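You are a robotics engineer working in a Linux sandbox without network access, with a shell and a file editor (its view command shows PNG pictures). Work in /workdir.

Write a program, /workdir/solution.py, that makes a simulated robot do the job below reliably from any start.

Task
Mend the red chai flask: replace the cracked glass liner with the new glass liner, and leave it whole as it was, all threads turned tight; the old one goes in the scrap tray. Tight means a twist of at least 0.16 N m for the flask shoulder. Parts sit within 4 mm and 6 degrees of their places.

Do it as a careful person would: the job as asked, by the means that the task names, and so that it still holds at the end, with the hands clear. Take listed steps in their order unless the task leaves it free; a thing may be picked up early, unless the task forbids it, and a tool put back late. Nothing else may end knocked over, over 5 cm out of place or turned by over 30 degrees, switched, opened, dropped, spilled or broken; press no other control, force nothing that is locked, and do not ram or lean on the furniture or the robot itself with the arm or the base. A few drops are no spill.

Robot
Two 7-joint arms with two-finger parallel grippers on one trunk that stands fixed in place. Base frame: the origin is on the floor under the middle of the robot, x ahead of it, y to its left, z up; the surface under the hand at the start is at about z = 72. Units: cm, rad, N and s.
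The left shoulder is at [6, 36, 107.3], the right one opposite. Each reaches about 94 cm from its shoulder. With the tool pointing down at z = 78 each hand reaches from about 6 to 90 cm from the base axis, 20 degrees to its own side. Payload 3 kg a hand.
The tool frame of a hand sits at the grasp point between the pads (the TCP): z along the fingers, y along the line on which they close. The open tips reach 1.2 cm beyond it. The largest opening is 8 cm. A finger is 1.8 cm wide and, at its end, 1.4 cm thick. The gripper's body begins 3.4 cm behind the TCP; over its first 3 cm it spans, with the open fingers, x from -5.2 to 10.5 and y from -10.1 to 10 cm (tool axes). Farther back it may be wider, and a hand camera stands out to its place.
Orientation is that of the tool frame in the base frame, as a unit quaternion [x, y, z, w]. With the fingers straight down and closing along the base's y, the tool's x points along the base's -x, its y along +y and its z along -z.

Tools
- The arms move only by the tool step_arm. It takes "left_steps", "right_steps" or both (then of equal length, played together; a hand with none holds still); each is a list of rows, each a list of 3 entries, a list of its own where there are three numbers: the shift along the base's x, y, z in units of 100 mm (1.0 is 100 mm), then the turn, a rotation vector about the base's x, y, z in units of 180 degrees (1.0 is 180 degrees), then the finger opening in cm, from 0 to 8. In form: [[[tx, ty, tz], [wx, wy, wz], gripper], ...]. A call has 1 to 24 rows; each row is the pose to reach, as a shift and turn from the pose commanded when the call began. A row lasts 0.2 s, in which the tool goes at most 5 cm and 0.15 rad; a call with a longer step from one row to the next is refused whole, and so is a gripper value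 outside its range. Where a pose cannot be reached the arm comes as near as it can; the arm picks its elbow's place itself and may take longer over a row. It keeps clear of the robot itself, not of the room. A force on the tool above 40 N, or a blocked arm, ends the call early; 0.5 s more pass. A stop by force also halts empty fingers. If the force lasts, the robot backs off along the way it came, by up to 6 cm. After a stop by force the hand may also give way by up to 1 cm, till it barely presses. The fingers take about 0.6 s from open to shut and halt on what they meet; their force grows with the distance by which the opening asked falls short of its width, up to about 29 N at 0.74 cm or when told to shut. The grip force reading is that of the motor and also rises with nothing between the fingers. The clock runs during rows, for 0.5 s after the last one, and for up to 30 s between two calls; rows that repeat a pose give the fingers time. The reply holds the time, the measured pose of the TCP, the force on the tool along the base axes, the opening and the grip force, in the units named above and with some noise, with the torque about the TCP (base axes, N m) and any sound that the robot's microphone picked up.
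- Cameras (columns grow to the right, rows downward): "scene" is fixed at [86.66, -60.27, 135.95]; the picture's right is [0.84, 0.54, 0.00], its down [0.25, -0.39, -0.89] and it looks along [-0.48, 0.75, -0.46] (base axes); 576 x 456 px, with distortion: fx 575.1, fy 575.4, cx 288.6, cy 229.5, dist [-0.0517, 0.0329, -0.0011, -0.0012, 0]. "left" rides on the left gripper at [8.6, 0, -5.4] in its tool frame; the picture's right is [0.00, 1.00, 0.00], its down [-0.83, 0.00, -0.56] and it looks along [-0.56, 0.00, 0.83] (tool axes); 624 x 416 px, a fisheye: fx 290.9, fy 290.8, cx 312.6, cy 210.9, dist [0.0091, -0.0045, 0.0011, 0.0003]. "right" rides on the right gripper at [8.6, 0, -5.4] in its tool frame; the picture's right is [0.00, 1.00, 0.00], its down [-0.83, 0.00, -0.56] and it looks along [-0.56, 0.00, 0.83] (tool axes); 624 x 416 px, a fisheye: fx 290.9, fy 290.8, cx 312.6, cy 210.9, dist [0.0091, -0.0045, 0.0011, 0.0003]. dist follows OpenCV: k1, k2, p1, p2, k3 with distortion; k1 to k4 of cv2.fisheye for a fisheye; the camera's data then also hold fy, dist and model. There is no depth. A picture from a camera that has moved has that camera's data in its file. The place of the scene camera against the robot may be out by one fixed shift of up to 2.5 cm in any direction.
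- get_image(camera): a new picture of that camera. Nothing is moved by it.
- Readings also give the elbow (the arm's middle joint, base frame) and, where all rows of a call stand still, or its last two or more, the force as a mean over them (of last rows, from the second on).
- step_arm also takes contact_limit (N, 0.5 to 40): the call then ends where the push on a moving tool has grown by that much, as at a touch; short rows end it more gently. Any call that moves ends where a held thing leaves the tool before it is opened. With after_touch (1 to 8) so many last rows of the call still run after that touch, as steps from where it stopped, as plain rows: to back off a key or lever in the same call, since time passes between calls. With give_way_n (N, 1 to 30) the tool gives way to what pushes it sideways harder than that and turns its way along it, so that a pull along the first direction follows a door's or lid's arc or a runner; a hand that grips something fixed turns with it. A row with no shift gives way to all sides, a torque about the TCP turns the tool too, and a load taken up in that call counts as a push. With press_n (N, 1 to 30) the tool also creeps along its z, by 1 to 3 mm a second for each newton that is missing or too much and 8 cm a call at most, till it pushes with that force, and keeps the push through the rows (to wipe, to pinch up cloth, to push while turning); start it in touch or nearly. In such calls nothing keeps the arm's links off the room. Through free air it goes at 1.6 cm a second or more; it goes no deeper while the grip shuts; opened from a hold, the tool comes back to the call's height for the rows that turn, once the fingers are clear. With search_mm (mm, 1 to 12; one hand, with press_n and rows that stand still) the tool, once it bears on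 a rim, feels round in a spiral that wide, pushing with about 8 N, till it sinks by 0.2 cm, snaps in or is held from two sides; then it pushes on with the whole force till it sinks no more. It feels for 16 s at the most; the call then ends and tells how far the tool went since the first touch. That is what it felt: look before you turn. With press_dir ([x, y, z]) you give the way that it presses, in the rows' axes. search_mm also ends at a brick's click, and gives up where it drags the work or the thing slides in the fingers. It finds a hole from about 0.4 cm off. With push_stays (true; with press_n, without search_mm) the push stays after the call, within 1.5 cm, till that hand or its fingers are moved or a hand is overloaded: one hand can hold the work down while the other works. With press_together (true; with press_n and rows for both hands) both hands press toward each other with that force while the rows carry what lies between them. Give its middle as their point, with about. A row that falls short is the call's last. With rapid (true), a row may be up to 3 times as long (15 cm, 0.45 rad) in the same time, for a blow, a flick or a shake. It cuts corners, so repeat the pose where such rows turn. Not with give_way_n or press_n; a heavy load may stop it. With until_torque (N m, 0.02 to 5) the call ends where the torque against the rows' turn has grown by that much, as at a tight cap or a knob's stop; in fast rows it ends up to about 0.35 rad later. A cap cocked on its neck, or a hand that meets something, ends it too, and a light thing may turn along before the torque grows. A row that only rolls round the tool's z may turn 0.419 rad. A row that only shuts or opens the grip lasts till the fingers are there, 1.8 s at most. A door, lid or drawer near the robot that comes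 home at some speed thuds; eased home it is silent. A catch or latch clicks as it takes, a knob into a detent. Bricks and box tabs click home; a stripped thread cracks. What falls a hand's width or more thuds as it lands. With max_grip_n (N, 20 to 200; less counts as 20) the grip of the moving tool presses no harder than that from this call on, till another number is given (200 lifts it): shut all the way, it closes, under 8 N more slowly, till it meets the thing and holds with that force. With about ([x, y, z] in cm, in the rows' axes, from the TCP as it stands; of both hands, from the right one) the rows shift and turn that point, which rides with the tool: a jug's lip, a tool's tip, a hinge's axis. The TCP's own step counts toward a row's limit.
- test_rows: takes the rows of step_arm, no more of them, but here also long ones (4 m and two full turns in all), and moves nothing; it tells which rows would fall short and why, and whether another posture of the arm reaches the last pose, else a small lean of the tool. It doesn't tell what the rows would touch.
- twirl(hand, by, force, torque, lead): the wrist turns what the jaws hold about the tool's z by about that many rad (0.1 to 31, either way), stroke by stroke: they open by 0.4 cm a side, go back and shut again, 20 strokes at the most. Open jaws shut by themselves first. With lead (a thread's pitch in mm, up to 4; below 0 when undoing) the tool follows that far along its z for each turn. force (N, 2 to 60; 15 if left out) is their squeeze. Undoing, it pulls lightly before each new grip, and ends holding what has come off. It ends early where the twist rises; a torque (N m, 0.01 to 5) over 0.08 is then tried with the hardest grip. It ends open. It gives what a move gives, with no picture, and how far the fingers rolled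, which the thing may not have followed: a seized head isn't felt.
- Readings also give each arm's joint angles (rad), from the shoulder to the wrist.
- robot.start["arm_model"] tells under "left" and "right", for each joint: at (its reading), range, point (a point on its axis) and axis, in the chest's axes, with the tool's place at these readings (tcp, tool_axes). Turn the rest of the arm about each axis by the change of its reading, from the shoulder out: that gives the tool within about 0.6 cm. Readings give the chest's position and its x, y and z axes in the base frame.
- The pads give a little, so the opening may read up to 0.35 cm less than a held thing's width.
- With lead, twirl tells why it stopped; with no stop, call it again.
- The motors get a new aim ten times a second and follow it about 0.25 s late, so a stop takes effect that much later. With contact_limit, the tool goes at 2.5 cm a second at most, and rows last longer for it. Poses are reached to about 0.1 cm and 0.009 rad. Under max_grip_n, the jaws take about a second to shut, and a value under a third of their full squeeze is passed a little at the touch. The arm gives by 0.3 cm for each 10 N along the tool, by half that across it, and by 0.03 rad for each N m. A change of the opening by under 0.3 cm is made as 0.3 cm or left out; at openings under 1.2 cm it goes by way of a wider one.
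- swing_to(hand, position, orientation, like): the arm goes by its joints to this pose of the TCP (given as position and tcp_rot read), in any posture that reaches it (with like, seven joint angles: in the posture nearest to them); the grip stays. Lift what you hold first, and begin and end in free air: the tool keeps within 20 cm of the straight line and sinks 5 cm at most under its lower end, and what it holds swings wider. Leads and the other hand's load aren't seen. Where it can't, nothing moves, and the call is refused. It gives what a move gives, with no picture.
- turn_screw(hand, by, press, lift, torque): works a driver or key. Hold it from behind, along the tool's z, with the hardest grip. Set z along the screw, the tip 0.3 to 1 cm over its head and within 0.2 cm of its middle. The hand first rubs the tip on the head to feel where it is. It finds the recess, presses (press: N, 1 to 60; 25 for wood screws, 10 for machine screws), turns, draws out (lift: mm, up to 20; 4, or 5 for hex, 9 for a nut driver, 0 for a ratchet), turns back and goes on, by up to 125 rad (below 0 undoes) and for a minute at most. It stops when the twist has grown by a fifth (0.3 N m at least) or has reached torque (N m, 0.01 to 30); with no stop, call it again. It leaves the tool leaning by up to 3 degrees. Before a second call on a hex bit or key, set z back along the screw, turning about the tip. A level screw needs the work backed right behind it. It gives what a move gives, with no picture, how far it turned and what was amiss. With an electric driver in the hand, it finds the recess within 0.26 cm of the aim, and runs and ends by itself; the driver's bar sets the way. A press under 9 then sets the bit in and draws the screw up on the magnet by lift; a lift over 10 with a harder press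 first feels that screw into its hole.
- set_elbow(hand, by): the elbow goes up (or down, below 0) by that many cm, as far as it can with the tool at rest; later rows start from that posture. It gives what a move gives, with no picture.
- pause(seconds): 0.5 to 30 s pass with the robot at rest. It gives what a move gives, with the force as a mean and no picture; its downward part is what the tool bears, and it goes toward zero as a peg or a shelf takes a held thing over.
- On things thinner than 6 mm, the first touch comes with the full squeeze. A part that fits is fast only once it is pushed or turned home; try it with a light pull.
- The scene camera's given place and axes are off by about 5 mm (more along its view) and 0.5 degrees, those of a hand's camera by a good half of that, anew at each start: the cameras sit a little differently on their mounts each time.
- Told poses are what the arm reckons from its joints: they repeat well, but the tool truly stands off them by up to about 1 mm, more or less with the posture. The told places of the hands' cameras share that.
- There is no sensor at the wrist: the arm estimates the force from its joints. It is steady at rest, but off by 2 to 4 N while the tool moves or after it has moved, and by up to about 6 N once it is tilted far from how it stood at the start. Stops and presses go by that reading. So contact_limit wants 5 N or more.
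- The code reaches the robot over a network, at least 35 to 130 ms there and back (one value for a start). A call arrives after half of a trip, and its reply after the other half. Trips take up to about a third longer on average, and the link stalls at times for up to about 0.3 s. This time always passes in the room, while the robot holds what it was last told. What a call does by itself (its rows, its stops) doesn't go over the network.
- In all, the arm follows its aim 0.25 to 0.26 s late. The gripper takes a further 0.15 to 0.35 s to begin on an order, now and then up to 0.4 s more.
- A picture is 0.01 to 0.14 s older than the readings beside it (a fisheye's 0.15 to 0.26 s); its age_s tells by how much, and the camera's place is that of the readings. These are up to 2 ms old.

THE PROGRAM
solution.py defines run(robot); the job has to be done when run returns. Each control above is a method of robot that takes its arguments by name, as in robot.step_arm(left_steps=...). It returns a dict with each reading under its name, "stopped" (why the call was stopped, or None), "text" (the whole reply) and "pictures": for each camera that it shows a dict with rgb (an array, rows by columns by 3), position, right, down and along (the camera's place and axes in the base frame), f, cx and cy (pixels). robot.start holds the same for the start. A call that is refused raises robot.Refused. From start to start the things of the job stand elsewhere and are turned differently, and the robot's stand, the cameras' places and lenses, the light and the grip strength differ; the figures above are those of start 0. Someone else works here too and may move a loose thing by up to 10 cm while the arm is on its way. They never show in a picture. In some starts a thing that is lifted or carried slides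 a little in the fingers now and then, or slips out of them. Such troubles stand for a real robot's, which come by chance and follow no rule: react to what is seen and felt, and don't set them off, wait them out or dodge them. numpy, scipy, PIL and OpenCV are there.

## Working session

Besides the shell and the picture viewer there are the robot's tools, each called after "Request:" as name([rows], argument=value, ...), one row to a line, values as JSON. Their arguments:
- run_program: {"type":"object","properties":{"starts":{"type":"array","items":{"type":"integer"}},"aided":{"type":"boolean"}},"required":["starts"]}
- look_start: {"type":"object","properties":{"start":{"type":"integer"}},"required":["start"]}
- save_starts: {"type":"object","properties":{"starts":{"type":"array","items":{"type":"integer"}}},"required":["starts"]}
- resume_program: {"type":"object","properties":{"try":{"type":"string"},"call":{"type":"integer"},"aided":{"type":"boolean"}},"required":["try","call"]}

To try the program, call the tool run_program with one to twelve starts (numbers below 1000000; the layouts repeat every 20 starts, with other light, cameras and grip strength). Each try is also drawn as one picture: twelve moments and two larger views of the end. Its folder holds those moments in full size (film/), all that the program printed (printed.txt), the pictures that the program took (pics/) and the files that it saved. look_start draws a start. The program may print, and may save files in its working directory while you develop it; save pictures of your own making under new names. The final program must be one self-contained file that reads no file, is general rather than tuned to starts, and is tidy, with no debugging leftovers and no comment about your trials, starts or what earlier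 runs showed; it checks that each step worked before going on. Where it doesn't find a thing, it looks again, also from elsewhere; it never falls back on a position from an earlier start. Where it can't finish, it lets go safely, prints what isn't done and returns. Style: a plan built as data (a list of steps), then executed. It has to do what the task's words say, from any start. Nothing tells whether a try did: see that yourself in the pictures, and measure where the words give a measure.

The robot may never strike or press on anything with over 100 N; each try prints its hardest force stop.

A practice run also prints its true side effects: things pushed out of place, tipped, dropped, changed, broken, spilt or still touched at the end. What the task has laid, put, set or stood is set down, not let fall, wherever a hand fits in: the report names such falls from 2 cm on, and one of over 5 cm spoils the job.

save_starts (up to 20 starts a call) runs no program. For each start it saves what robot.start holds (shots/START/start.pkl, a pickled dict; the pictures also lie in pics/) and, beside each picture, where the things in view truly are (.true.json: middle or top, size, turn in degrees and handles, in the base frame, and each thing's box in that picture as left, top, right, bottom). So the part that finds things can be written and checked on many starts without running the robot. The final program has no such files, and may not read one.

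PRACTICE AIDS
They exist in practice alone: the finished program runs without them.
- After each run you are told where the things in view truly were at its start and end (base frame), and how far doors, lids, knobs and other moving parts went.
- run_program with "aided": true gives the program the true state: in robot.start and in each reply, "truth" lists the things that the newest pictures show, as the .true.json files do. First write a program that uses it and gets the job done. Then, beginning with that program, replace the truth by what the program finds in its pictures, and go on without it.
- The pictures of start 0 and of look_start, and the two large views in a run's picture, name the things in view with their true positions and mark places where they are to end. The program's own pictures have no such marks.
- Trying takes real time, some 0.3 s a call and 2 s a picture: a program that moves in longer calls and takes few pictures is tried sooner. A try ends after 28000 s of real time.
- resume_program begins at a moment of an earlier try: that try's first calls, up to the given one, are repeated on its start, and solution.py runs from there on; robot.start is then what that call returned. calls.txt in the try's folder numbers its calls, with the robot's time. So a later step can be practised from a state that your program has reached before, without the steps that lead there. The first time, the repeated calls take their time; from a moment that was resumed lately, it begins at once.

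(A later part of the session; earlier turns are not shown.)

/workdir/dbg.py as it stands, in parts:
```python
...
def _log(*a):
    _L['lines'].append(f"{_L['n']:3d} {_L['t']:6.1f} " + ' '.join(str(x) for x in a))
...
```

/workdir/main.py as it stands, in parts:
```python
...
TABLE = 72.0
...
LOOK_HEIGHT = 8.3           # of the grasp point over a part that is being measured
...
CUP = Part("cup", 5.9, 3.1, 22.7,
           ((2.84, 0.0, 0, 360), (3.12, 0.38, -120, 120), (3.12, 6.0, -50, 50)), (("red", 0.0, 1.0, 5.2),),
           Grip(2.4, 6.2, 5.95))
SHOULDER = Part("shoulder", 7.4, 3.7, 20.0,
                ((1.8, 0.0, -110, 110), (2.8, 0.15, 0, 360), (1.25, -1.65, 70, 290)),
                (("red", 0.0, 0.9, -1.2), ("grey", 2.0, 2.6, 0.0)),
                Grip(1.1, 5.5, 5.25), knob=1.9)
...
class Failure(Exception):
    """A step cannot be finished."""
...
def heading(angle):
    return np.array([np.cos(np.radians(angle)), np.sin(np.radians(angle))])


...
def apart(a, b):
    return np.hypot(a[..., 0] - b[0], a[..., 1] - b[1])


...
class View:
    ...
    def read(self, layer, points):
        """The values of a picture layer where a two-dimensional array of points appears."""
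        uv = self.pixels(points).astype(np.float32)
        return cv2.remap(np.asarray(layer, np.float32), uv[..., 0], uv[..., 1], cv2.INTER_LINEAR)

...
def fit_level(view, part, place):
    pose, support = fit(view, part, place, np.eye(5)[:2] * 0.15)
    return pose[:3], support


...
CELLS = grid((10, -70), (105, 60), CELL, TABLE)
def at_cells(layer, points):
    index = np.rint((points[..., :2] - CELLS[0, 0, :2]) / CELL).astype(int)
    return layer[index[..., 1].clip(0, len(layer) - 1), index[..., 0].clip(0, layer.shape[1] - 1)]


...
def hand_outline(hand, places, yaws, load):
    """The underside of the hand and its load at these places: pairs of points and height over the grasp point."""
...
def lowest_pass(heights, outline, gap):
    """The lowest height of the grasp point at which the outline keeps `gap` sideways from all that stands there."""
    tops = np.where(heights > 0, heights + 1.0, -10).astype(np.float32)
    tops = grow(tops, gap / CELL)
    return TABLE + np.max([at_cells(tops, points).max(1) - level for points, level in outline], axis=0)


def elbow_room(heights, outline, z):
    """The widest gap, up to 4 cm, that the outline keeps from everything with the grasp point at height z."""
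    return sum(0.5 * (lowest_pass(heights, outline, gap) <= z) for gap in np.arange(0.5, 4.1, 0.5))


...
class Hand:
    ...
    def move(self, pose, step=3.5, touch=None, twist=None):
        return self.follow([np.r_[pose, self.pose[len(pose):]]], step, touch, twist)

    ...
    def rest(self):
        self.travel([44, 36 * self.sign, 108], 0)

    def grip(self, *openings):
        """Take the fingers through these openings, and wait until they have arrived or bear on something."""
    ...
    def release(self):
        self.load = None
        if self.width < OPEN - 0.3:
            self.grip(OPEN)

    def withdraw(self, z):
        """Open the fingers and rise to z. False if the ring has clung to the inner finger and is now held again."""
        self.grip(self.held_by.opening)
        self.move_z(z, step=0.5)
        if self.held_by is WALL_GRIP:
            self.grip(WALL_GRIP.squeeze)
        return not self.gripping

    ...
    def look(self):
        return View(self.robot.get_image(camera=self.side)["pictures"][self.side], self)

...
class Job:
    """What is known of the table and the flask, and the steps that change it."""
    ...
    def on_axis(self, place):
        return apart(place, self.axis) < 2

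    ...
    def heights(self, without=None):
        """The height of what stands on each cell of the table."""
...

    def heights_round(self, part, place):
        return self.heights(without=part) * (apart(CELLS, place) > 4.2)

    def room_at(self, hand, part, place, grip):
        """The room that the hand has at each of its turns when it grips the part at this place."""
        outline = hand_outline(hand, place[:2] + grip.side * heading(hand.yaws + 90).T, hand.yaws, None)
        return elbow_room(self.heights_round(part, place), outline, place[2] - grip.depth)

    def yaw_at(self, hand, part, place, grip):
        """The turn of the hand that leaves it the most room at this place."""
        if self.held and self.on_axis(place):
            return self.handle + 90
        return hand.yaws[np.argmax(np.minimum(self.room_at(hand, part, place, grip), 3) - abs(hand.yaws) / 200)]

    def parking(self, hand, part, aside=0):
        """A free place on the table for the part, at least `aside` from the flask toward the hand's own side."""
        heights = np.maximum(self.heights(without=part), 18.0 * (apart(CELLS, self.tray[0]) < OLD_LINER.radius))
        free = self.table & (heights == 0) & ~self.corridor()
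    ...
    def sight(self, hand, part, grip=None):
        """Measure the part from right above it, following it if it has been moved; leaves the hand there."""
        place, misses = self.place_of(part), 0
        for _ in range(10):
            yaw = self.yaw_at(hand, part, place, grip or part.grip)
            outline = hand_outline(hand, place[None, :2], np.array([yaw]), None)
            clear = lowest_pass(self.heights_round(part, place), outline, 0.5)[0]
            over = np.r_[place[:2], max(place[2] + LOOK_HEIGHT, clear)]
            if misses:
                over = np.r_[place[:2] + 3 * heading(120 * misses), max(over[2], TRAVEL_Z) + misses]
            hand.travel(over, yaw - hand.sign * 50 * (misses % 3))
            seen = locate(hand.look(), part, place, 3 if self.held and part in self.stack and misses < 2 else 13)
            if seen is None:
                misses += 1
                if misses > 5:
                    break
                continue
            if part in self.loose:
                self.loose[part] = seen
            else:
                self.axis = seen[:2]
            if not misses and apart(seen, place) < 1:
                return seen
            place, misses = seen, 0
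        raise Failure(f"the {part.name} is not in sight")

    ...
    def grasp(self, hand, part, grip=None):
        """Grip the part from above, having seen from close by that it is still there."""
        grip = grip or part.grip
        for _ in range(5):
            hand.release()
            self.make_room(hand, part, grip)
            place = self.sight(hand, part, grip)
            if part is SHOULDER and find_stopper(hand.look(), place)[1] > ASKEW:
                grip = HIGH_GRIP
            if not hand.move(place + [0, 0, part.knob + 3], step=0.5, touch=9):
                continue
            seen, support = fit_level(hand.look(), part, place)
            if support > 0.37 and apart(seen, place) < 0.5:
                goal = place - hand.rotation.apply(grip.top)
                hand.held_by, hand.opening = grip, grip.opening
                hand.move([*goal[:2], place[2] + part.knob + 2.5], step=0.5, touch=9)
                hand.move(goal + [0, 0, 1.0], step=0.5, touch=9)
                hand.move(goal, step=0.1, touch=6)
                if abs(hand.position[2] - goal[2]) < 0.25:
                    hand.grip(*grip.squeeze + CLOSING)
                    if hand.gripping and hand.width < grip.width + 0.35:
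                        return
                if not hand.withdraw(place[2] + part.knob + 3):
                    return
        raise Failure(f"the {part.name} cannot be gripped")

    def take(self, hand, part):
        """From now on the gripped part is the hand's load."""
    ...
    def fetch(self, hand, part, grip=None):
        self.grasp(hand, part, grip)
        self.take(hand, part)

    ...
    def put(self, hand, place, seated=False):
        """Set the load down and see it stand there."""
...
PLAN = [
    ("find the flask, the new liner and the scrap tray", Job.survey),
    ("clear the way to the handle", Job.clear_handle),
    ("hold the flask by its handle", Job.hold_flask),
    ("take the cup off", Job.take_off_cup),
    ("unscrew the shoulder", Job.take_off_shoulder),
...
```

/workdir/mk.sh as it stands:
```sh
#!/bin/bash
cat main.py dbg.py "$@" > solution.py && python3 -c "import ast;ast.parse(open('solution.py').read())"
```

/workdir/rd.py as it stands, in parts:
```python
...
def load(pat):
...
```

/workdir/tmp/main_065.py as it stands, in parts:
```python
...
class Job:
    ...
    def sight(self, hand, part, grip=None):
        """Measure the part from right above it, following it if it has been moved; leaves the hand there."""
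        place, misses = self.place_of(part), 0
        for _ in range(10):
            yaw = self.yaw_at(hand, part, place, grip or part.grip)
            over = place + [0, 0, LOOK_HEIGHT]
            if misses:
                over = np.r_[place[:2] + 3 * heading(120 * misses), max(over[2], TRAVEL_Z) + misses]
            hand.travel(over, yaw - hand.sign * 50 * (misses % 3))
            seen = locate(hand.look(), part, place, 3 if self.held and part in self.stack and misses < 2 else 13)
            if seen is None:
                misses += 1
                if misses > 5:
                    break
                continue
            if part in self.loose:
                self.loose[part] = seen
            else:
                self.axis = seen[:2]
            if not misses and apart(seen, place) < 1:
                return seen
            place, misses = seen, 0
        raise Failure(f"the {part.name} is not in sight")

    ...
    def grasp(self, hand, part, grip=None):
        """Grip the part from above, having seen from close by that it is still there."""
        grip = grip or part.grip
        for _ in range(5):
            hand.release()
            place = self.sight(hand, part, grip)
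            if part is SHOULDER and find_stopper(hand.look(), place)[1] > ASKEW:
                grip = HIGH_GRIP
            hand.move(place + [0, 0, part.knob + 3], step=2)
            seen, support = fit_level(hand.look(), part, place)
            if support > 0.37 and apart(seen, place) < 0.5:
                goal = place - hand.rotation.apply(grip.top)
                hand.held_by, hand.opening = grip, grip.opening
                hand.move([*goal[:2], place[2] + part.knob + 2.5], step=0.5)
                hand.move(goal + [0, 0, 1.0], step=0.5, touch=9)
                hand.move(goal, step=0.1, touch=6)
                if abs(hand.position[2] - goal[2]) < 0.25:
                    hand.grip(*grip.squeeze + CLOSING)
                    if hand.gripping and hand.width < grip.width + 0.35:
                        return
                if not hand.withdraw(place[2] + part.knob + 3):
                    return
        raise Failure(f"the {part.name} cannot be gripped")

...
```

Request:
resume_program(try="065_start136", call=249, aided=true)

```text
start 136: the program ran to its end; ended at 587 s after 29 calls; force stops 0; side effects: none; picture: runs/067_start136/film.png
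truly, at the start (base frame, cm): new glass liner middle [44.0, -21.8, 80.6], turned -77.0 degrees; flask shoulder middle [44.5, 3.0, 88.3], turned -90.0 degrees; red flask cup middle [44.5, 3.0, 91.8], turned -90.0 degrees; scrap top [46.6, 18.8, 72.4], turned -95.0 degrees
truly, at the end (base frame, cm): new glass liner middle [44.5, 3.0, 81.2], turned -75.0 degrees; seal ring middle [54.6, 4.9, 74.1], turned -75.0 degrees; flask stopper middle [32.5, 8.0, 79.6], turned -96.0 degrees; flask shoulder middle [32.5, 8.0, 75.7], turned -96.0 degrees; red flask cup middle [73.0, 15.5, 74.9], turned 180.0 degrees; cracked glass liner middle [46.8, 18.9, 81.0], turned -90.0 degrees; scrap top [46.6, 18.8, 72.4], turned -95.0 degrees; groundnut bowl middle [62.5, -40.0, 75.4], turned 180.0 degrees; kitchen scale tare button middle [58.9, -26.0, 73.9], slid to -0.0 (shut 0.0, open 0.2); scrap tray middle [46.6, 18.8, 73.7], turned -95.0 degrees; milk jug middle [61.5, -56.5, 77.0], turned -80.0 degrees; kitchen scale middle [67.5, -20.5, 72.9], turned -90.0 degrees
truly, parts that move: kitchen scale tare button slides from 0 (shut) to 2 (open) mm: -0 at the start, -0 to -0 on the way, -0 at the end; left table drawer slides from 0 (shut) to 320 (open) mm: 0 at the start, 0 to 0 on the way, 0 at the end
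Stopped, as the seal ring has fallen and does not stand upright anywhere near. Not done: begin; put the seal ring back; screw the shoulder on tight; push the cup on; let go of the flask; check the work and take the hands away.
```

```bash
cd /workdir; cmp main.py tmp/main_065.py | head -1; cat runs/067_start136/log.txt | cut -c1-170 | head -50; ls runs/067_start136/pics | head -30
```

```text
main.py tmp/main_065.py differ: byte 1329, line 29
  0    0.0 ===== begin
 26  523.2 attempt/recover l  [52.42 7.64 90.45] w 8.0 0.1 F [0 2 -2]   ['heard: thud']
 27  524.9 attempt/recover l  [52.48 7.66 102.02] w 8.0 0.1 F [1 2 -3]   
 28  526.2 attempt/recover l  [52.43 7.57 101.96] w 8.0 0.0 F [0 2 0]   
 30  529.7 attempt/recover l  [52.43 7.68 102.03] w 8.0 0.0 F [2 1 -0]   
 31  529.7    locate seal ring None err None sup 0.00
 31  529.7    locate seal ring None err None sup 0.00
 31  529.7    locate seal ring None err None sup 0.00
 31  529.7    locate seal ring None err None sup 0.00
 31  529.7    locate seal ring None err None sup 0.00
 31  529.7    locate seal ring None err None sup 0.00
 32  535.5 attempt/recover l  [64.42 7.72 102.02] w 8.0 0.0 F [-1 2 -0]   
 34  538.9 attempt/recover l  [64.38 7.62 101.96] w 8.0 0.1 F [2 0 -1]   
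 35  538.9    locate seal ring None err None sup 0.00
 35  538.9    locate seal ring None err None sup 0.00
 35  538.9    locate seal ring None err None sup 0.00
 35  538.9    locate seal ring None err None sup 0.00
 35  538.9    locate seal ring None err None sup 0.00
 35  538.9    locate seal ring None err None sup 0.00
 36  544.2 attempt/recover l  [52.48 19.71 101.97] w 8.0 0.1 F [-0 1 0]   
 38  547.7 attempt/recover l  [52.38 19.66 102.06] w 8.0 0.0 F [1 1 -1]   
 39  547.7    locate seal ring None err None sup 0.00
 39  547.7    locate seal ring None err None sup 0.00
 39  547.7    locate seal ring None err None sup 0.00
 39  547.7    locate seal ring None err None sup 0.00
 39  547.7    locate seal ring None err None sup 0.00
 39  547.7    locate seal ring None err None sup 0.00
 40  553.5 attempt/recover l  [40.43 7.62 101.95] w 8.0 0.1 F [0 2 -0]   
 42  556.9 attempt/recover l  [40.42 7.65 101.98] w 8.0 0.1 F [0 1 -1]   
 43  556.9    locate seal ring None err None sup 0.00
 43  556.9    locate seal ring None err None sup 0.00
 43  556.9    locate seal ring None err None sup 0.00
 43  556.9    locate seal ring None err None sup 0.00
 43  556.9    locate seal ring None err None sup 0.00
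 43  556.9    locate seal ring None err None sup 0.00
 44  563.4 attempt/recover l  [52.34 -4.34 102.09] w 8.0 0.0 F [0 0 -1]   
 46  566.8 attempt/recover l  [52.47 -4.26 101.90] w 8.0 0.0 F [-0 2 -2]   
 47  566.8    locate seal ring None err None sup 0.00
 47  566.8    locate seal ring None err None sup 0.00
 47  566.8    locate seal ring None err None sup 0.00
 47  566.8    locate seal ring None err None sup 0.00
 47  566.8    locate seal ring None err None sup 0.00
 47  566.8    locate seal ring None err None sup 0.00
 48  573.2 give_up l  [44.02 35.95 108.07] w 8.0 0.1 F [1 2 1]   
 49  574.5 give_up/let_go r  [44.34 -3.75 79.26] w 4.03 0.0 F [4 -0 -0]   
 50  576.1 give_up/let_go r  [44.19 -8.73 79.29] w 4.03 0.1 F [4 -1 1]   
 51  581.4 give_up/let_go r  [44.15 -8.78 102.73] w 4.03 0.1 F [1 1 0]   
 52  582.8 give_up/let_go r  [44.26 -8.67 103.00] w 4.03 0.1 F [2 0 -0]   
 53  584.1 give_up r  [44.26 -8.70 102.99] w 8.0 0.0 F [2 -0 -0]   
 54  586.5 give_up r  [43.97 -36.04 108.01] w 8.0 0.0 F [1 1 1]   
293_left.json
293_left.png
295_left.json
295_left.png
297_left.json
297_left.png
299_left.json
299_left.png
301_left.json
301_left.png
303_left.json
303_left.png
306_left.json
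306_left.png
308_left.json
308_left.png
310_left.json
310_left.png
312_left.json
312_left.png
```

```bash
cd /workdir; python3 -c "
from PIL import Image
ims=[Image.open(p) for p in ['runs/067_start136/pics/293_left.png','runs/067_start136/pics/295_left.png','runs/065_start136/pics/292_left.png','runs/065_start136/pics/294_left.png']]
W,H=ims[0].size
s=Image.new('RGB',(2*W,2*H))
for i,m in enumerate(ims): s.paste(m,(i%2*W,i//2*H))
s.save('tmp/b.png')"; tail -n +247 runs/067_start136/calls.txt | head -8
```

```text
247 515.7 s step_arm
248 515.8 s get_image
249 521.4 s step_arm
250 523.2 s step_arm
251 524.9 s step_arm
252 526.2 s step_arm
253 526.3 s get_image
254 529.7 s step_arm
```

View /workdir/tmp/b.png

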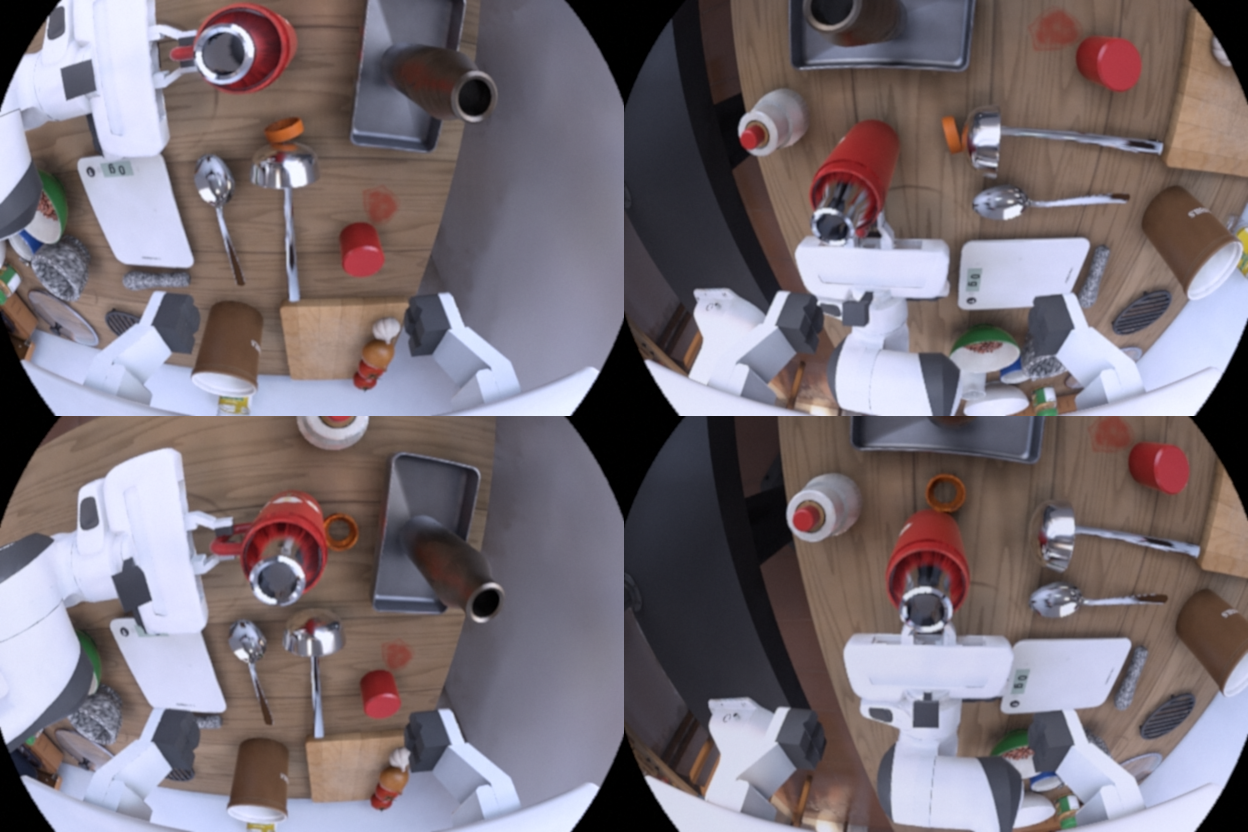

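```bash
cd /workdir; python3 -c "
import pickle,numpy as np
for r in ['040_start76','040_start73','040_start75','040_start79']:
  for s in pickle.load(open('runs/%s/states.pkl'%r,'rb')):
    if s['step'] in('put the seal ring back','take the cup off','push the cup on'): print(r,s['step'],s['n'],np.round(s['d']['axis'],1),np.round(s['d']['tray'][0],1),s['stack'],{k:np.round(v,1).tolist() for k,v in s['loose'].items()},sorted(s['d']))
" | cut -c1-330
```

```text
040_start76 take the cup off 60 [44.4  3. ] [46.5 18.7 75.5] ['casing', 'cracked liner', 'seal ring', 'shoulder', 'cup'] {'new liner': [49.0, -44.6, 89.2]} ['axis', 'clutter', 'handle', 'held', 'table', 'tray']
040_start76 put the seal ring back 249 [44.2  3. ] [47.1 18.9 75.5] ['casing', 'new liner'] {'cup': [72.9, 15.3, 77.9], 'shoulder': [32.3, 9.6, 79.4], 'seal ring': [72.9, 15.4, 79.2], 'cracked liner': [47.1, 19.2, 89.6]} ['axis', 'clutter', 'handle', 'held', 'table', 'tray']
040_start76 push the cup on 379 [44.5  2.8] [47.1 18.9 75.5] ['casing', 'new liner', 'seal ring', 'shoulder'] {'cup': [72.9, 15.3, 77.9], 'cracked liner': [47.1, 19.2, 89.6]} ['axis', 'clutter', 'handle', 'held', 'table', 'tray']
040_start73 take the cup off 56 [49.6  3.2] [44.  17.9 75.5] ['casing', 'cracked liner', 'seal ring', 'shoulder', 'cup'] {'new liner': [47.3, -44.6, 89.2]} ['axis', 'clutter', 'handle', 'held', 'table', 'tray']
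040_start73 put the seal ring back 242 [49.5  3.3] [45.  18.3 75.5] ['casing', 'new liner'] {'cup': [67.2, 17.0, 77.9], 'shoulder': [77.5, 20.2, 79.4], 'seal ring': [67.2, 17.2, 79.2], 'cracked liner': [44.5, 18.3, 89.6]} ['axis', 'clutter', 'handle', 'held', 'table', 'tray']
040_start73 push the cup on 352 [49.5  3.1] [45.  18.3 75.5] ['casing', 'new liner', 'seal ring', 'shoulder'] {'cup': [67.2, 17.0, 77.9], 'cracked liner': [44.5, 18.3, 89.6]} ['axis', 'clutter', 'handle', 'held', 'table', 'tray']
040_start75 take the cup off 38 [54.6 13. ] [49.3 27.4 75.5] ['casing', 'cracked liner', 'seal ring', 'shoulder', 'cup'] {'new liner': [42.4, 9.3, 89.2]} ['axis', 'clutter', 'handle', 'held', 'table', 'tray']
040_start75 put the seal ring back 225 [54.6 13. ] [50.1 27.8 75.5] ['casing', 'new liner'] {'cup': [71.5, 27.5, 77.9], 'shoulder': [80.4, 30.6, 79.4], 'seal ring': [71.6, 27.3, 79.2], 'cracked liner': [49.8, 27.7, 89.6]} ['axis', 'clutter', 'handle', 'held', 'table', 'tray']
040_start75 push the cup on 320 [54.9 12.9] [50.1 27.8 75.5] ['casing', 'new liner', 'seal ring', 'shoulder'] {'cup': [71.5, 27.5, 77.9], 'cracked liner': [49.8, 27.7, 89.6]} ['axis', 'clutter', 'handle', 'held', 'table', 'tray']
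040_start79 take the cup off 56 [44.5  7.9] [39.8 24.3 75.5] ['casing', 'cracked liner', 'seal ring', 'shoulder', 'cup'] {'new liner': [41.3, -40.0, 89.2]} ['axis', 'clutter', 'handle', 'held', 'table', 'tray']
040_start79 put the seal ring back 251 [44.3  8. ] [40.  24.7 75.5] ['casing', 'new liner'] {'cup': [73.0, 20.0, 77.9], 'shoulder': [59.5, 22.9, 79.4], 'seal ring': [73.0, 19.7, 79.2], 'cracked liner': [39.0, 24.9, 89.6]} ['axis', 'clutter', 'handle', 'held', 'table', 'tray']
040_start79 push the cup on 352 [44.3  7.9] [40.  24.7 75.5] ['casing', 'new liner', 'seal ring', 'shoulder'] {'cup': [73.0, 20.0, 77.9], 'cracked liner': [39.0, 24.9, 89.6]} ['axis', 'clutter', 'handle', 'held', 'table', 'tray']
```

```bash
cd /workdir; cat > t_room.py <<'E'
import pickle, glob, numpy as np, importlib.util, sys
sp=importlib.util.spec_from_file_location('m','main.py'); m=importlib.util.module_from_spec(sp); sys.modules['m']=m; sp.loader.exec_module(m)
P={p.name:p for p in (m.CASING,m.CUP,m.SHOULDER,m.RING,m.OLD_LINER,m.NEW_LINER)}
class R: start={'left_position':[45,15,98],'right_position':[45,-4,79]}
def job_of(st):
    j=m.Job(R); vars(j).update(st['d']); j.stack=[P[n] for n in st['stack']]; j.loose={P[n]:v for n,v in st['loose'].items()}; return j
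def states(step):
    seen={}
    for f in sorted(glob.glob('runs/0[3-6]*/states.pkl')):
        s=int(f.split('start')[1].split('/')[0])%20
        for st in pickle.load(open(f,'rb')):
            if st['step']==step and st['d'].get('table') is not None and 'clutter' in st['d']: seen[s]=(f,st)
    return [(s,*seen[s]) for s in sorted(seen)]
if __name__=='__main__':
  for s,f,st in states('put the seal ring back'):
    j=job_of(st); h=j.left
    normal=[j.room_at(h,p,j.loose[p],g).max() for p,g in ((m.RING,m.WALL_GRIP),)]
    j2=job_of(st); del j2.loose[m.RING]; normal.append(j2.room_at(h,m.SHOULDER,j2.loose[m.SHOULDER],m.SHOULDER.grip).max())
    del j2.loose[m.SHOULDER]; j2.stack+=[m.RING,m.SHOULDER]; normal.append(j2.room_at(h,m.CUP,j2.loose[m.CUP],m.CUP.grip).max())
    out=[]
    for ang in (0,45,90,135,180):
        j=job_of(st); place=np.r_[j.axis+6.2*m.heading(ang),73.3]; j.loose[m.RING]=place
        if m.at_cells(j.heights(without=m.RING),place)>0: out.append('occ'); continue
        r0=j.room_at(h,m.RING,place,m.WALL_GRIP).max()
        j.axis=j.axis-4.5*m.heading(ang); r1=j.room_at(h,m.RING,place,m.WALL_GRIP).max()
        try:
            spot=j.parking(h,m.OLD_LINER); j.loose[m.OLD_LINER]=spot; r2=j.room_at(h,m.RING,place,m.WALL_GRIP).max()
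        except m.Failure: r2='X'
        out.append(f'{r0}/{r1}/{r2}')
    print(s,f[5:17],'normal',[float(x) for x in normal],out)
E
python3 t_room.py
```

```text
0 040_start80/ normal [2.0, 3.5, 3.0] ['0.0/0.0/0.0', '0.0/0.0/0.0', '0.0/0.0/0.0', '0.0/0.0/0.0', '0.0/0.0/0.0']
1 040_start81/ normal [1.0, 4.0, 3.0] ['0.0/0.0/X', '0.0/0.0/0.0', '0.0/0.0/0.0', '0.0/0.0/1.0', '0.0/1.0/X']
2 040_start82/ normal [4.0, 3.5, 3.5] ['0.0/0.0/0.0', '0.0/0.0/0.0', '0.0/0.0/0.0', '0.0/0.0/0.0', '0.0/0.0/0.0']
3 040_start83/ normal [4.0, 4.0, 3.0] ['0.0/0.0/0.0', '0.0/0.0/0.0', 'occ', '0.0/0.0/0.0', '0.0/0.0/0.0']
4 034_start64/ normal [4.0, 3.0, 3.5] ['0.0/0.0/X', '0.0/0.0/0.0', '0.0/0.0/0.0', '0.0/0.0/0.0', '0.0/0.5/X']
5 034_start65/ normal [3.5, 3.0, 3.5] ['0.0/0.0/X', '0.0/0.0/0.0', '0.0/0.0/0.0', '0.0/0.0/0.0', '0.0/0.0/X']
6 034_start66/ normal [1.0, 3.5, 2.5] ['0.0/0.0/X', '0.0/0.0/0.0', '0.0/0.0/0.0', '0.0/0.0/0.5', '0.0/0.0/X']
7 034_start67/ normal [2.0, 3.0, 3.0] ['0.0/0.0/0.0', '0.0/0.0/0.0', '0.0/0.0/0.0', '0.0/0.0/0.0', '0.0/0.0/0.0']
8 034_start68/ normal [2.5, 1.5, 3.0] ['0.0/0.0/0.0', '0.0/0.0/0.0', '0.0/0.0/0.0', '0.0/0.0/0.0', '0.0/0.0/0.0']
9 034_start69/ normal [3.0, 1.5, 2.5] ['0.0/0.0/X', '0.0/0.0/X', '0.0/0.0/X', '0.0/0.0/X', '0.0/0.0/X']
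10 034_start70/ normal [3.0, 1.5, 2.5] ['0.0/0.0/0.0', '0.0/0.0/0.0', '0.0/0.0/0.0', '0.0/0.0/0.5', '0.0/0.0/0.0']
11 063_start131 normal [1.0, 4.0, 3.0] ['0.0/0.0/0.0', '0.0/0.0/0.0', '0.0/0.0/0.0', '0.0/0.0/0.0', '0.0/0.0/0.0']
12 063_start132 normal [3.5, 3.5, 3.5] ['0.0/0.0/0.0', '0.0/0.0/0.0', '0.0/0.0/0.0', '0.0/0.0/0.0', '0.0/0.0/0.0']
13 040_start73/ normal [1.0, 3.5, 3.0] ['0.0/0.0/X', '0.0/0.0/0.0', '0.0/0.0/0.0', '0.0/0.0/0.5', '0.0/0.0/X']
14 040_start74/ normal [4.0, 3.5, 3.5] ['0.0/0.0/0.0', '0.0/0.0/0.0', '0.0/0.0/0.0', '0.0/0.0/0.0', '0.0/0.0/0.0']
15 040_start75/ normal [1.0, 4.0, 3.0] ['0.0/0.0/X', '0.0/0.0/X', '0.0/0.0/0.0', '0.0/0.0/X', '0.0/0.0/X']
16 040_start76/ normal [3.0, 3.5, 3.0] ['0.0/0.0/X', '0.0/0.0/0.0', '0.0/0.0/0.0', '0.0/0.0/0.0', '0.0/0.0/X']
17 040_start77/ normal [1.5, 3.0, 3.0] ['0.0/0.0/X', '0.0/0.0/X', '0.0/0.0/0.0', '0.0/0.0/X', '0.0/0.0/X']
18 040_start78/ normal [4.0, 3.0, 4.0] ['0.0/0.0/0.0', '0.0/0.0/0.0', '0.0/0.0/0.0', '0.0/0.0/0.0', '0.0/0.0/0.0']
19 040_start79/ normal [3.0, 3.5, 3.0] ['0.0/0.0/X', '0.0/0.0/0.0', '0.0/0.0/0.0', '0.0/0.0/0.5', '0.0/1.0/X']
```

```bash
cd /workdir; cp main.py tmp/main_067_rescue.py; cp tmp/main_065.py main.py; python3 - <<'E'
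s=open('main.py').read()
def rep(a,b):
    global s
    assert s.count(a)==1,(s.count(a),a)
    s=s.replace(a,b)
rep('''    """The widest gap, up to 4 cm, that the outline keeps from everything with the grasp point at height z."""
    return sum(0.5 * (lowest_pass(heights, outline, gap) <= z) for gap in np.arange(0.5, 4.1, 0.5))
''','''    """The widest gap, up to 4 cm, that the outline keeps with the grasp point at height z; below 0 as it overlaps."""
    overlap = sum((TABLE + at_cells(heights, points) - z - level).clip(0).mean(1) for points, level in outline)
    return sum(0.5 * (lowest_pass(heights, outline, gap) <= z) for gap in np.arange(0.5, 4.1, 0.5)) - 20 * overlap
''')
rep('''    def yaw_at(self, hand, part, place, grip):
        """The turn of the hand that leaves it the most room at this place."""
        if self.held and self.on_axis(place):
            return self.handle + 90
        places = place[:2] + grip.side * heading(hand.yaws + 90).T
        heights = self.heights(without=part) * (apart(CELLS, place) > 4.2)
        room = elbow_room(heights, hand_outline(hand, places, hand.yaws, None), place[2] - grip.depth)
        return hand.yaws[np.argmax(np.minimum(room, 3) - abs(hand.yaws) / 200)]
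''','''    def heights_round(self, part, place):
        return self.heights(without=part) * (apart(CELLS, place) > 4.2)

    def room_at(self, hand, part, place, grip):
        """The room that the hand has at each of its turns when it grips the part at this place."""
        outline = hand_outline(hand, place[:2] + grip.side * heading(hand.yaws + 90).T, hand.yaws, None)
        return elbow_room(self.heights_round(part, place), outline, place[2] - grip.depth)

    def yaw_at(self, hand, part, place, grip):
        """The turn of the hand that leaves it the most room at this place."""
        if self.held and self.on_axis(place):
            return self.handle + 90
        return hand.yaws[np.argmax(np.minimum(self.room_at(hand, part, place, grip), 3) - abs(hand.yaws) / 200)]
''')
rep('''            over = place + [0, 0, LOOK_HEIGHT]
''','''            outline = hand_outline(hand, place[None, :2], np.array([yaw]), None)
            clear = lowest_pass(self.heights_round(part, place), outline, 0.5)[0]
            over = np.r_[place[:2], max(place[2] + LOOK_HEIGHT, clear)]
''')
rep('''            hand.move(place + [0, 0, part.knob + 3], step=2)
            seen, support = fit_level(hand.look(), part, place)
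            if support > 0.37 and apart(seen, place) < 0.5:
''','''            arrived = hand.move(place + [0, 0, part.knob + 3], step=0.5, touch=9)
            seen, support = fit_level(hand.look(), part, place)
            if arrived and support > 0.37 and apart(seen, place) < 0.5:
''')
rep('''place[2] + part.knob + 2.5], step=0.5)
''','''place[2] + part.knob + 2.5], step=0.5, touch=9)
''')
rep('''                    return
        raise Failure(f"the {part.name} cannot be gripped")
''','''                    return
            if self.room_at(hand, part, place, grip).max() <= 0:
                raise Failure(f"there is no room for the hand at the {part.name}")
        raise Failure(f"the {part.name} cannot be gripped")
''')
open('main.py','w').write(s)
E
awk 'length>120' main.py
cat > t_room2.py <<'E'
from t_room import *
old=importlib.util.module_from_spec(importlib.util.spec_from_file_location('o','tmp/main_065.py')); sys.modules['o']=old; old.__spec__.loader.exec_module(old)
import time
for s,f,st in states('put the seal ring back'):
    j=job_of(st); h=j.left; out=[]
    del j.loose[m.RING]; del j.loose[m.CUP]
    for ang in (0,45,135,180):
        place=np.r_[j.axis+9.5*m.heading(ang),77.9]
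        if m.at_cells(j.heights(),place)>0: out.append('occ'); continue
        t=time.time(); r=j.room_at(h,m.CUP,place,m.CUP.grip); out.append(f'{r.max():.1f}@{j.yaw_at(h,m.CUP,place,m.CUP.grip):.0f}')
    print(s,np.round(j.axis),out)
E
python3 t_room2.py
```

```text
0 [60.  3.] ['-16.9@-150', '-35.5@-90', '-9.9@-60', '-3.2@15']
1 [49.  3.] ['-16.2@-150', '-8.8@-150', '-13.3@-15', '-0.4@0']
2 [60. 13.] ['-15.1@-150', '-16.5@-150', '-3.5@-45', '0.0@0']
3 [60.  8.] ['-20.3@-150', '-16.4@-165', 'occ', '-6.2@15']
4 [49.  3.] ['-18.1@-165', '-14.8@-165', '0.0@-45', '0.0@0']
5 [44.  3.] ['-18.7@-165', '-17.7@-135', '-22.7@-60', '-1.7@15']
6 [45.  3.] ['-15.6@-180', '-6.6@-135', '-23.1@-60', '0.0@0']
7 [59.  3.] ['-17.0@-180', '-29.5@-105', '-3.1@-60', '-3.9@15']
8 [53.  7.] ['-12.8@-180', '-10.6@-120', '-30.2@15', 'occ']
9 [59.  3.] ['-16.1@-180', '-5.7@-135', '-27.4@0', 'occ']
10 [45.  3.] ['-18.0@-150', '-21.1@-135', '-24.8@-60', '-1.7@0']
11 [49.  3.] ['-14.0@-180', '-21.2@-165', '-25.6@-75', '0.0@0']
12 [55.  8.] ['-14.1@-150', '-17.3@-135', '-23.5@-15', '-6.5@-15']
13 [49.  3.] ['-18.3@-150', '-13.1@-150', '-23.6@-60', '0.0@0']
14 [55.  3.] ['-16.7@-165', '-20.7@-150', '-17.4@-15', '-8.8@-15']
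15 [55. 13.] ['-17.7@-150', '-12.6@-135', '-20.5@-60', '0.0@0']
16 [44.  3.] ['-16.9@-150', '-22.4@-135', '-11.8@-30', '-11.6@-30']
17 [45. 13.] ['-15.9@-150', '-17.1@-150', '-7.5@-15', '-15.4@-45']
18 [55.  3.] ['-15.2@-150', '-23.6@-135', '-21.2@-15', '-10.2@-15']
19 [44.  8.] ['-17.8@-135', '-13.5@-150', '-18.8@-30', '-0.4@0']
```

```bash
cd /workdir; python3 - <<'E'
s=open('main.py').read()
def rep(a,b):
    global s
    assert s.count(a)==1,(s.count(a),a)
    s=s.replace(a,b)
rep('''    """The widest gap, up to 4 cm, that the outline keeps with the grasp point at height z; below 0 as it overlaps."""
    overlap = sum((TABLE + at_cells(heights, points) - z - level).clip(0).mean(1) for points, level in outline)
    return sum(0.5 * (lowest_pass(heights, outline, gap) <= z) for gap in np.arange(0.5, 4.1, 0.5)) - 20 * overlap
''','''    """The widest gap, up to 4 cm, that the outline keeps from everything with the grasp point at height z."""
    return sum(0.5 * (lowest_pass(heights, outline, gap) <= z) for gap in np.arange(0.5, 4.1, 0.5))
''')
rep('''        """The room that the hand has at each of its turns when it grips the part at this place."""
        outline = hand_outline(hand, place[:2] + grip.side * heading(hand.yaws + 90).T, hand.yaws, None)
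        return elbow_room(self.heights_round(part, place), outline, place[2] - grip.depth)
''','''        """The hand's room at each of its turns when it grips the part at this place; below 0 as it overlaps things."""
        heights, z = self.heights_round(part, place), place[2] - grip.depth
        outline = hand_outline(hand, place[:2] + grip.side * heading(hand.yaws + 90).T, hand.yaws, None)
        weights = np.where(self.clutter, 10, 300)           # clutter is often lower than it is taken to be
        overlap = sum(at_cells(weights * (TABLE + heights > z + level), points).mean(1) for points, level in outline)
        return elbow_room(heights, outline, z) - overlap
''')
open('main.py','w').write(s)
E
awk 'length>120' main.py; python3 t_room2.py
```

```text
0 [60.  3.] ['-60.8@-180', '-99.2@-105', '-30.3@15', '-5.0@15']
1 [49.  3.] ['-66.4@-180', '-14.4@-120', '-21.0@-75', '-0.8@0']
2 [60. 13.] ['-85.5@-150', '-26.6@-135', '-10.1@-60', '0.0@0']
3 [60.  8.] ['-82.2@-180', '-112.8@-180', 'occ', '-21.8@-45']
4 [49.  3.] ['-62.5@-180', '-13.2@-165', '0.0@-45', '0.0@0']
5 [44.  3.] ['-60.0@-180', '-119.1@-180', '-75.5@-75', '-2.5@0']
6 [45.  3.] ['-47.1@-180', '-56.4@-120', '-36.1@-75', '0.0@0']
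7 [59.  3.] ['-65.3@-180', '-42.9@-105', '-5.0@-75', '-5.9@15']
8 [53.  7.] ['-67.3@-180', '-78.9@-90', '-78.2@-120', 'occ']
9 [59.  3.] ['-62.9@-180', '-17.9@-135', '-56.3@-105', 'occ']
10 [45.  3.] ['-56.7@-180', '-127.1@-105', '-63.4@-90', '-8.4@-30']
11 [49.  3.] ['-64.3@-180', '-124.0@-75', '-71.0@-105', '0.0@0']
12 [55.  8.] ['-74.4@-150', '-73.6@-105', '-67.2@-105', '-30.3@-15']
13 [49.  3.] ['-57.5@-180', '-54.8@-105', '-35.3@-75', '0.0@0']
14 [55.  3.] ['-65.2@-165', '-66.5@-120', '-62.2@-150', '-34.5@-15']
15 [55. 13.] ['-80.4@-180', '-44.0@-105', '-32.8@-75', '0.0@0']
16 [44.  3.] ['-52.9@-180', '-73.1@-105', '-65.5@-150', '-47.1@-30']
17 [45. 13.] ['-74.2@-180', '-19.9@-135', '-36.6@-15', '-52.1@-45']
18 [55.  3.] ['-56.5@-180', '-87.7@-105', '-72.7@-135', '-37.0@-15']
19 [44.  8.] ['-66.3@-180', '-54.3@-105', '-30.3@-75', '-0.8@0']
```

```bash
cd /workdir; cat > x.py <<'E'
_RESUME=('/workdir/runs/040_start76', 379, 'own')
def _begin(job):
    hand = job.left
    job.fetch(hand, CUP)
    job.put(hand, np.array([32.0, 7.0, 77.9]))
    hand.rest()
    for gap in (9.6, 7.4):
        d = job.loose[CUP][:2] - job.axis
        shift = d * (1 - gap / np.linalg.norm(d))
        job.right.move(job.right.position + np.r_[shift, 0], step=0.3)
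        job.axis = job.axis + shift
        job.sight(hand, SHOULDER)
        _log('ROOM', gap, job.room_at(hand, CUP, job.loose[CUP], CUP.grip).round(1))
        job.grasp(hand, CUP)
        _log('GRIPPED', gap)
        hand.withdraw(82); hand.release(); hand.rest()
PLAN[:] = [('begin', _begin)]
E
./mk.sh x.py
```

```text
(no output)
```

Request:
resume_program(try="040_start76", call=379, aided=true)

```text
start 76: the program ran to its end; ended at 856 s after 55 calls; force stops 0; side effects: cf casing was pushed out of place; picture: runs/068_start76/film.png
truly, at the start (base frame, cm): new glass liner middle [44.1, -21.8, 80.6], turned -77.0 degrees; flask shoulder middle [44.5, 3.0, 88.3], turned -90.0 degrees; red flask cup middle [44.5, 3.0, 91.8], turned -90.0 degrees; scrap top [46.6, 18.8, 72.4], turned -95.0 degrees; ladle middle [71.0, 5.0, 76.4], turned 180.0 degrees; scrap tray middle [46.6, 18.8, 73.7], turned -95.0 degrees; flask casing middle [44.5, 1.0, 79.0], turned -90.0 degrees
truly, at the end (base frame, cm): flask stopper middle [39.6, 4.6, 92.3], turned -91.0 degrees; flask shoulder middle [39.5, 4.6, 88.3], turned -94.0 degrees; red flask cup middle [32.2, 7.0, 74.9], turned -90.0 degrees; cracked glass liner middle [47.2, 19.1, 81.0], turned -89.0 degrees; scrap top [46.6, 18.8, 72.4], turned -95.0 degrees; groundnut bowl middle [62.5, -40.0, 75.4], turned 180.0 degrees; kitchen scale tare button middle [58.9, -26.0, 73.9], slid to -0.0 (shut 0.0, open 0.2); scrap tray middle [46.6, 18.8, 73.7], turned -95.0 degrees; milk jug middle [61.5, -56.5, 77.0], turned -80.0 degrees; flask casing middle [39.4, 2.6, 79.0], turned -94.0 degrees; kitchen scale middle [67.5, -20.5, 72.9], turned -90.0 degrees
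truly, parts that move: kitchen scale tare button slides from 0 (shut) to 2 (open) mm: -0 at the start, -0 to -0 on the way, -0 at the end; left table drawer slides from 0 (shut) to 320 (open) mm: 0 at the start, 0 to 0 on the way, 0 at the end
Stopped, as there is no room for the hand at the cup. Not done: begin.
```

```bash
cd /workdir; grep -v "   T " runs/068_start76/log.txt | tail -42 | cut -c1-210
```

```text
397  784.6 attempt/put l  [32.07 7.01 75.59] w 8.0 0.1 F [-2 0 0]   
398  787.4 attempt/put l  [32.05 7.02 80.38] w 8.0 0.1 F [1 0 -1]   
399  788.6 attempt/put/sight l  [31.97 6.97 86.17] w 8.0 0.0 F [1 -1 1]   
400  788.6    locate cup [32.07 7.04 77.90] err [-0.13 0.04 -0.00] sup 0.77
401  790.5 attempt l  [31.94 6.94 98.50] w 8.0 0.0 F [1 1 -0]   
402  793.3 attempt l  [43.98 36.08 107.99] w 8.0 0.2 F [0 -0 1]   
403  796.5 attempt r  [41.00 -2.71 79.38] w 1.12 39.6 F [1 2 -0]   
404  799.4 attempt/sight l  [41.27 3.91 100.40] w 8.0 0.1 F [-1 -0 -1]   
405  799.4    locate shoulder [41.20 3.97 92.00] err [-0.10 0.07 0.00] sup 0.91
405  799.4 ROOM 9.6 [-37.  -41.2 -37.8 -40.8 -48.3 -50.  -33.2 -21.  -12.6  -4.2  -1.7   0.
  -2.5  -7.6 -16.  -34.9]
406  801.1 attempt/grasp/sight l  [32.02 7.08 98.44] w 8.0 0.0 F [0 0 -0]   
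407  802.3 attempt/grasp/sight l  [32.03 7.05 91.47] w 8.0 0.2 F [1 0 2]   
408  802.3    locate cup [32.15 7.05 77.90] err [-0.05 0.05 -0.00] sup 0.73
409  807.9 attempt/grasp l  [32.13 7.02 80.93] w 8.0 0.1 F [1 -0 1] {'contact_limit': 9}  
411  809.3 attempt/grasp l  [32.15 7.02 80.41] w 8.0 0.1 F [-0 -0 1] {'contact_limit': 9}  
412  811.7 attempt/grasp l  [32.20 7.10 76.49] w 8.0 0.1 F [-1 -1 0] {'contact_limit': 9}  
413  814.5 attempt/grasp l  [32.13 7.03 75.55] w 8.0 0.1 F [0 0 0] {'contact_limit': 6}  
414  816.8 attempt/grasp l  [32.13 7.04 75.55] w 6.06 19.8 F [0 0 0]   
414  816.8 GRIPPED 9.6
415  818.2 attempt l  [32.13 7.04 75.55] w 7.97 0.2 F [0 0 0]   
416  821.6 attempt l  [32.08 7.06 81.98] w 7.97 0.0 F [0 1 0]   
417  823.5 attempt l  [32.09 7.08 98.43] w 7.97 0.0 F [1 -1 -1]   
418  826.3 attempt l  [44.05 36.00 108.12] w 7.97 0.0 F [-1 1 -0]   
419  828.7 attempt r  [39.00 -2.00 79.36] w 1.12 39.7 F [2 2 0]   
420  831.5 attempt/sight l  [39.16 4.60 100.34] w 7.97 0.0 F [1 0 -1]   
421  831.5    locate shoulder [39.39 4.56 92.00] err [-0.11 -0.04 0.00] sup 0.83
421  831.5 ROOM 7.4 [ -47.9  -43.7  -58.8  -84.  -104.6 -104.6  -95.8  -55.   -22.7  -15.1
  -10.9   -9.2  -11.8  -21.   -44.5  -84.9]
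422  833.2 attempt/grasp/sight l  [32.11 7.10 98.47] w 7.97 0.1 F [1 0 -0]   
423  834.5 attempt/grasp/sight l  [32.14 6.97 91.53] w 7.97 0.0 F [-1 -1 0]   
424  834.5    locate cup [32.16 7.03 77.90] err [-0.04 0.03 -0.00] sup 0.73
425  837.5 attempt/grasp l  [32.16 7.05 87.50] w 7.97 0.1 F [-1 0 -0] {'contact_limit': 9} STOP stopped in row 11 (left hand): the force on the tool changed by as much as was asked; the  
427  839.3 give_up l  [32.15 7.04 98.50] w 7.97 0.1 F [0 -0 -1]   
428  842.3 give_up l  [44.07 36.06 108.03] w 7.97 0.1 F [-0 1 1]   
429  843.7 give_up/let_go r  [38.99 -2.00 79.37] w 4.02 0.0 F [-0 1 -0]   
430  845.3 give_up/let_go r  [39.15 -7.02 79.41] w 4.02 0.1 F [1 3 0]   
431  850.8 give_up/let_go r  [39.14 -6.96 102.76] w 4.02 0.0 F [-1 1 -1]   
432  852.2 give_up/let_go r  [39.16 -7.01 102.99] w 4.02 0.1 F [-2 2 -0]   
433  853.8 give_up r  [39.15 -7.01 102.99] w 8.0 0.0 F [-2 2 -0]   
434  856.4 give_up r  [44.05 -36.08 107.98] w 8.0 0.1 F [-1 4 0]   
434  856.4 real time 187 cpu 5
```

```bash
cd /workdir; cp main.py solution.py; cp main.py tmp/main_069.py; awk 'length>120' solution.py; python3 -m pyflakes solution.py 2>/dev/null; python3 -c "import ast;ast.parse(open('solution.py').read())"; diff tmp/main_065.py solution.py; grep -n -E "open\(|pickle|truth" solution.py
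```

```text
605a606,616
>     def heights_round(self, part, place):
>         return self.heights(without=part) * (apart(CELLS, place) > 4.2)
> 
>     def room_at(self, hand, part, place, grip):
>         """The hand's room at each of its turns when it grips the part at this place; below 0 as it overlaps things."""
>         heights, z = self.heights_round(part, place), place[2] - grip.depth
>         outline = hand_outline(hand, place[:2] + grip.side * heading(hand.yaws + 90).T, hand.yaws, None)
>         weights = np.where(self.clutter, 10, 300)           # clutter is often lower than it is taken to be
>         overlap = sum(at_cells(weights * (TABLE + heights > z + level), points).mean(1) for points, level in outline)
>         return elbow_room(heights, outline, z) - overlap
> 
610,613c621
<         places = place[:2] + grip.side * heading(hand.yaws + 90).T
<         heights = self.heights(without=part) * (apart(CELLS, place) > 4.2)
<         room = elbow_room(heights, hand_outline(hand, places, hand.yaws, None), place[2] - grip.depth)
<         return hand.yaws[np.argmax(np.minimum(room, 3) - abs(hand.yaws) / 200)]
---
>         return hand.yaws[np.argmax(np.minimum(self.room_at(hand, part, place, grip), 3) - abs(hand.yaws) / 200)]
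694c702,704
<             over = place + [0, 0, LOOK_HEIGHT]
---
>             outline = hand_outline(hand, place[None, :2], np.array([yaw]), None)
>             clear = lowest_pass(self.heights_round(part, place), outline, 0.5)[0]
>             over = np.r_[place[:2], max(place[2] + LOOK_HEIGHT, clear)]
732c742
<             hand.move(place + [0, 0, part.knob + 3], step=2)
---
>             arrived = hand.move(place + [0, 0, part.knob + 3], step=0.5, touch=9)
734c744
<             if support > 0.37 and apart(seen, place) < 0.5:
---
>             if arrived and support > 0.37 and apart(seen, place) < 0.5:
737c747
<                 hand.move([*goal[:2], place[2] + part.knob + 2.5], step=0.5)
---
>                 hand.move([*goal[:2], place[2] + part.knob + 2.5], step=0.5, touch=9)
745a756,757
>             if self.room_at(hand, part, place, grip).max() <= 0:
>                 raise Failure(f"there is no room for the hand at the {part.name}")
```

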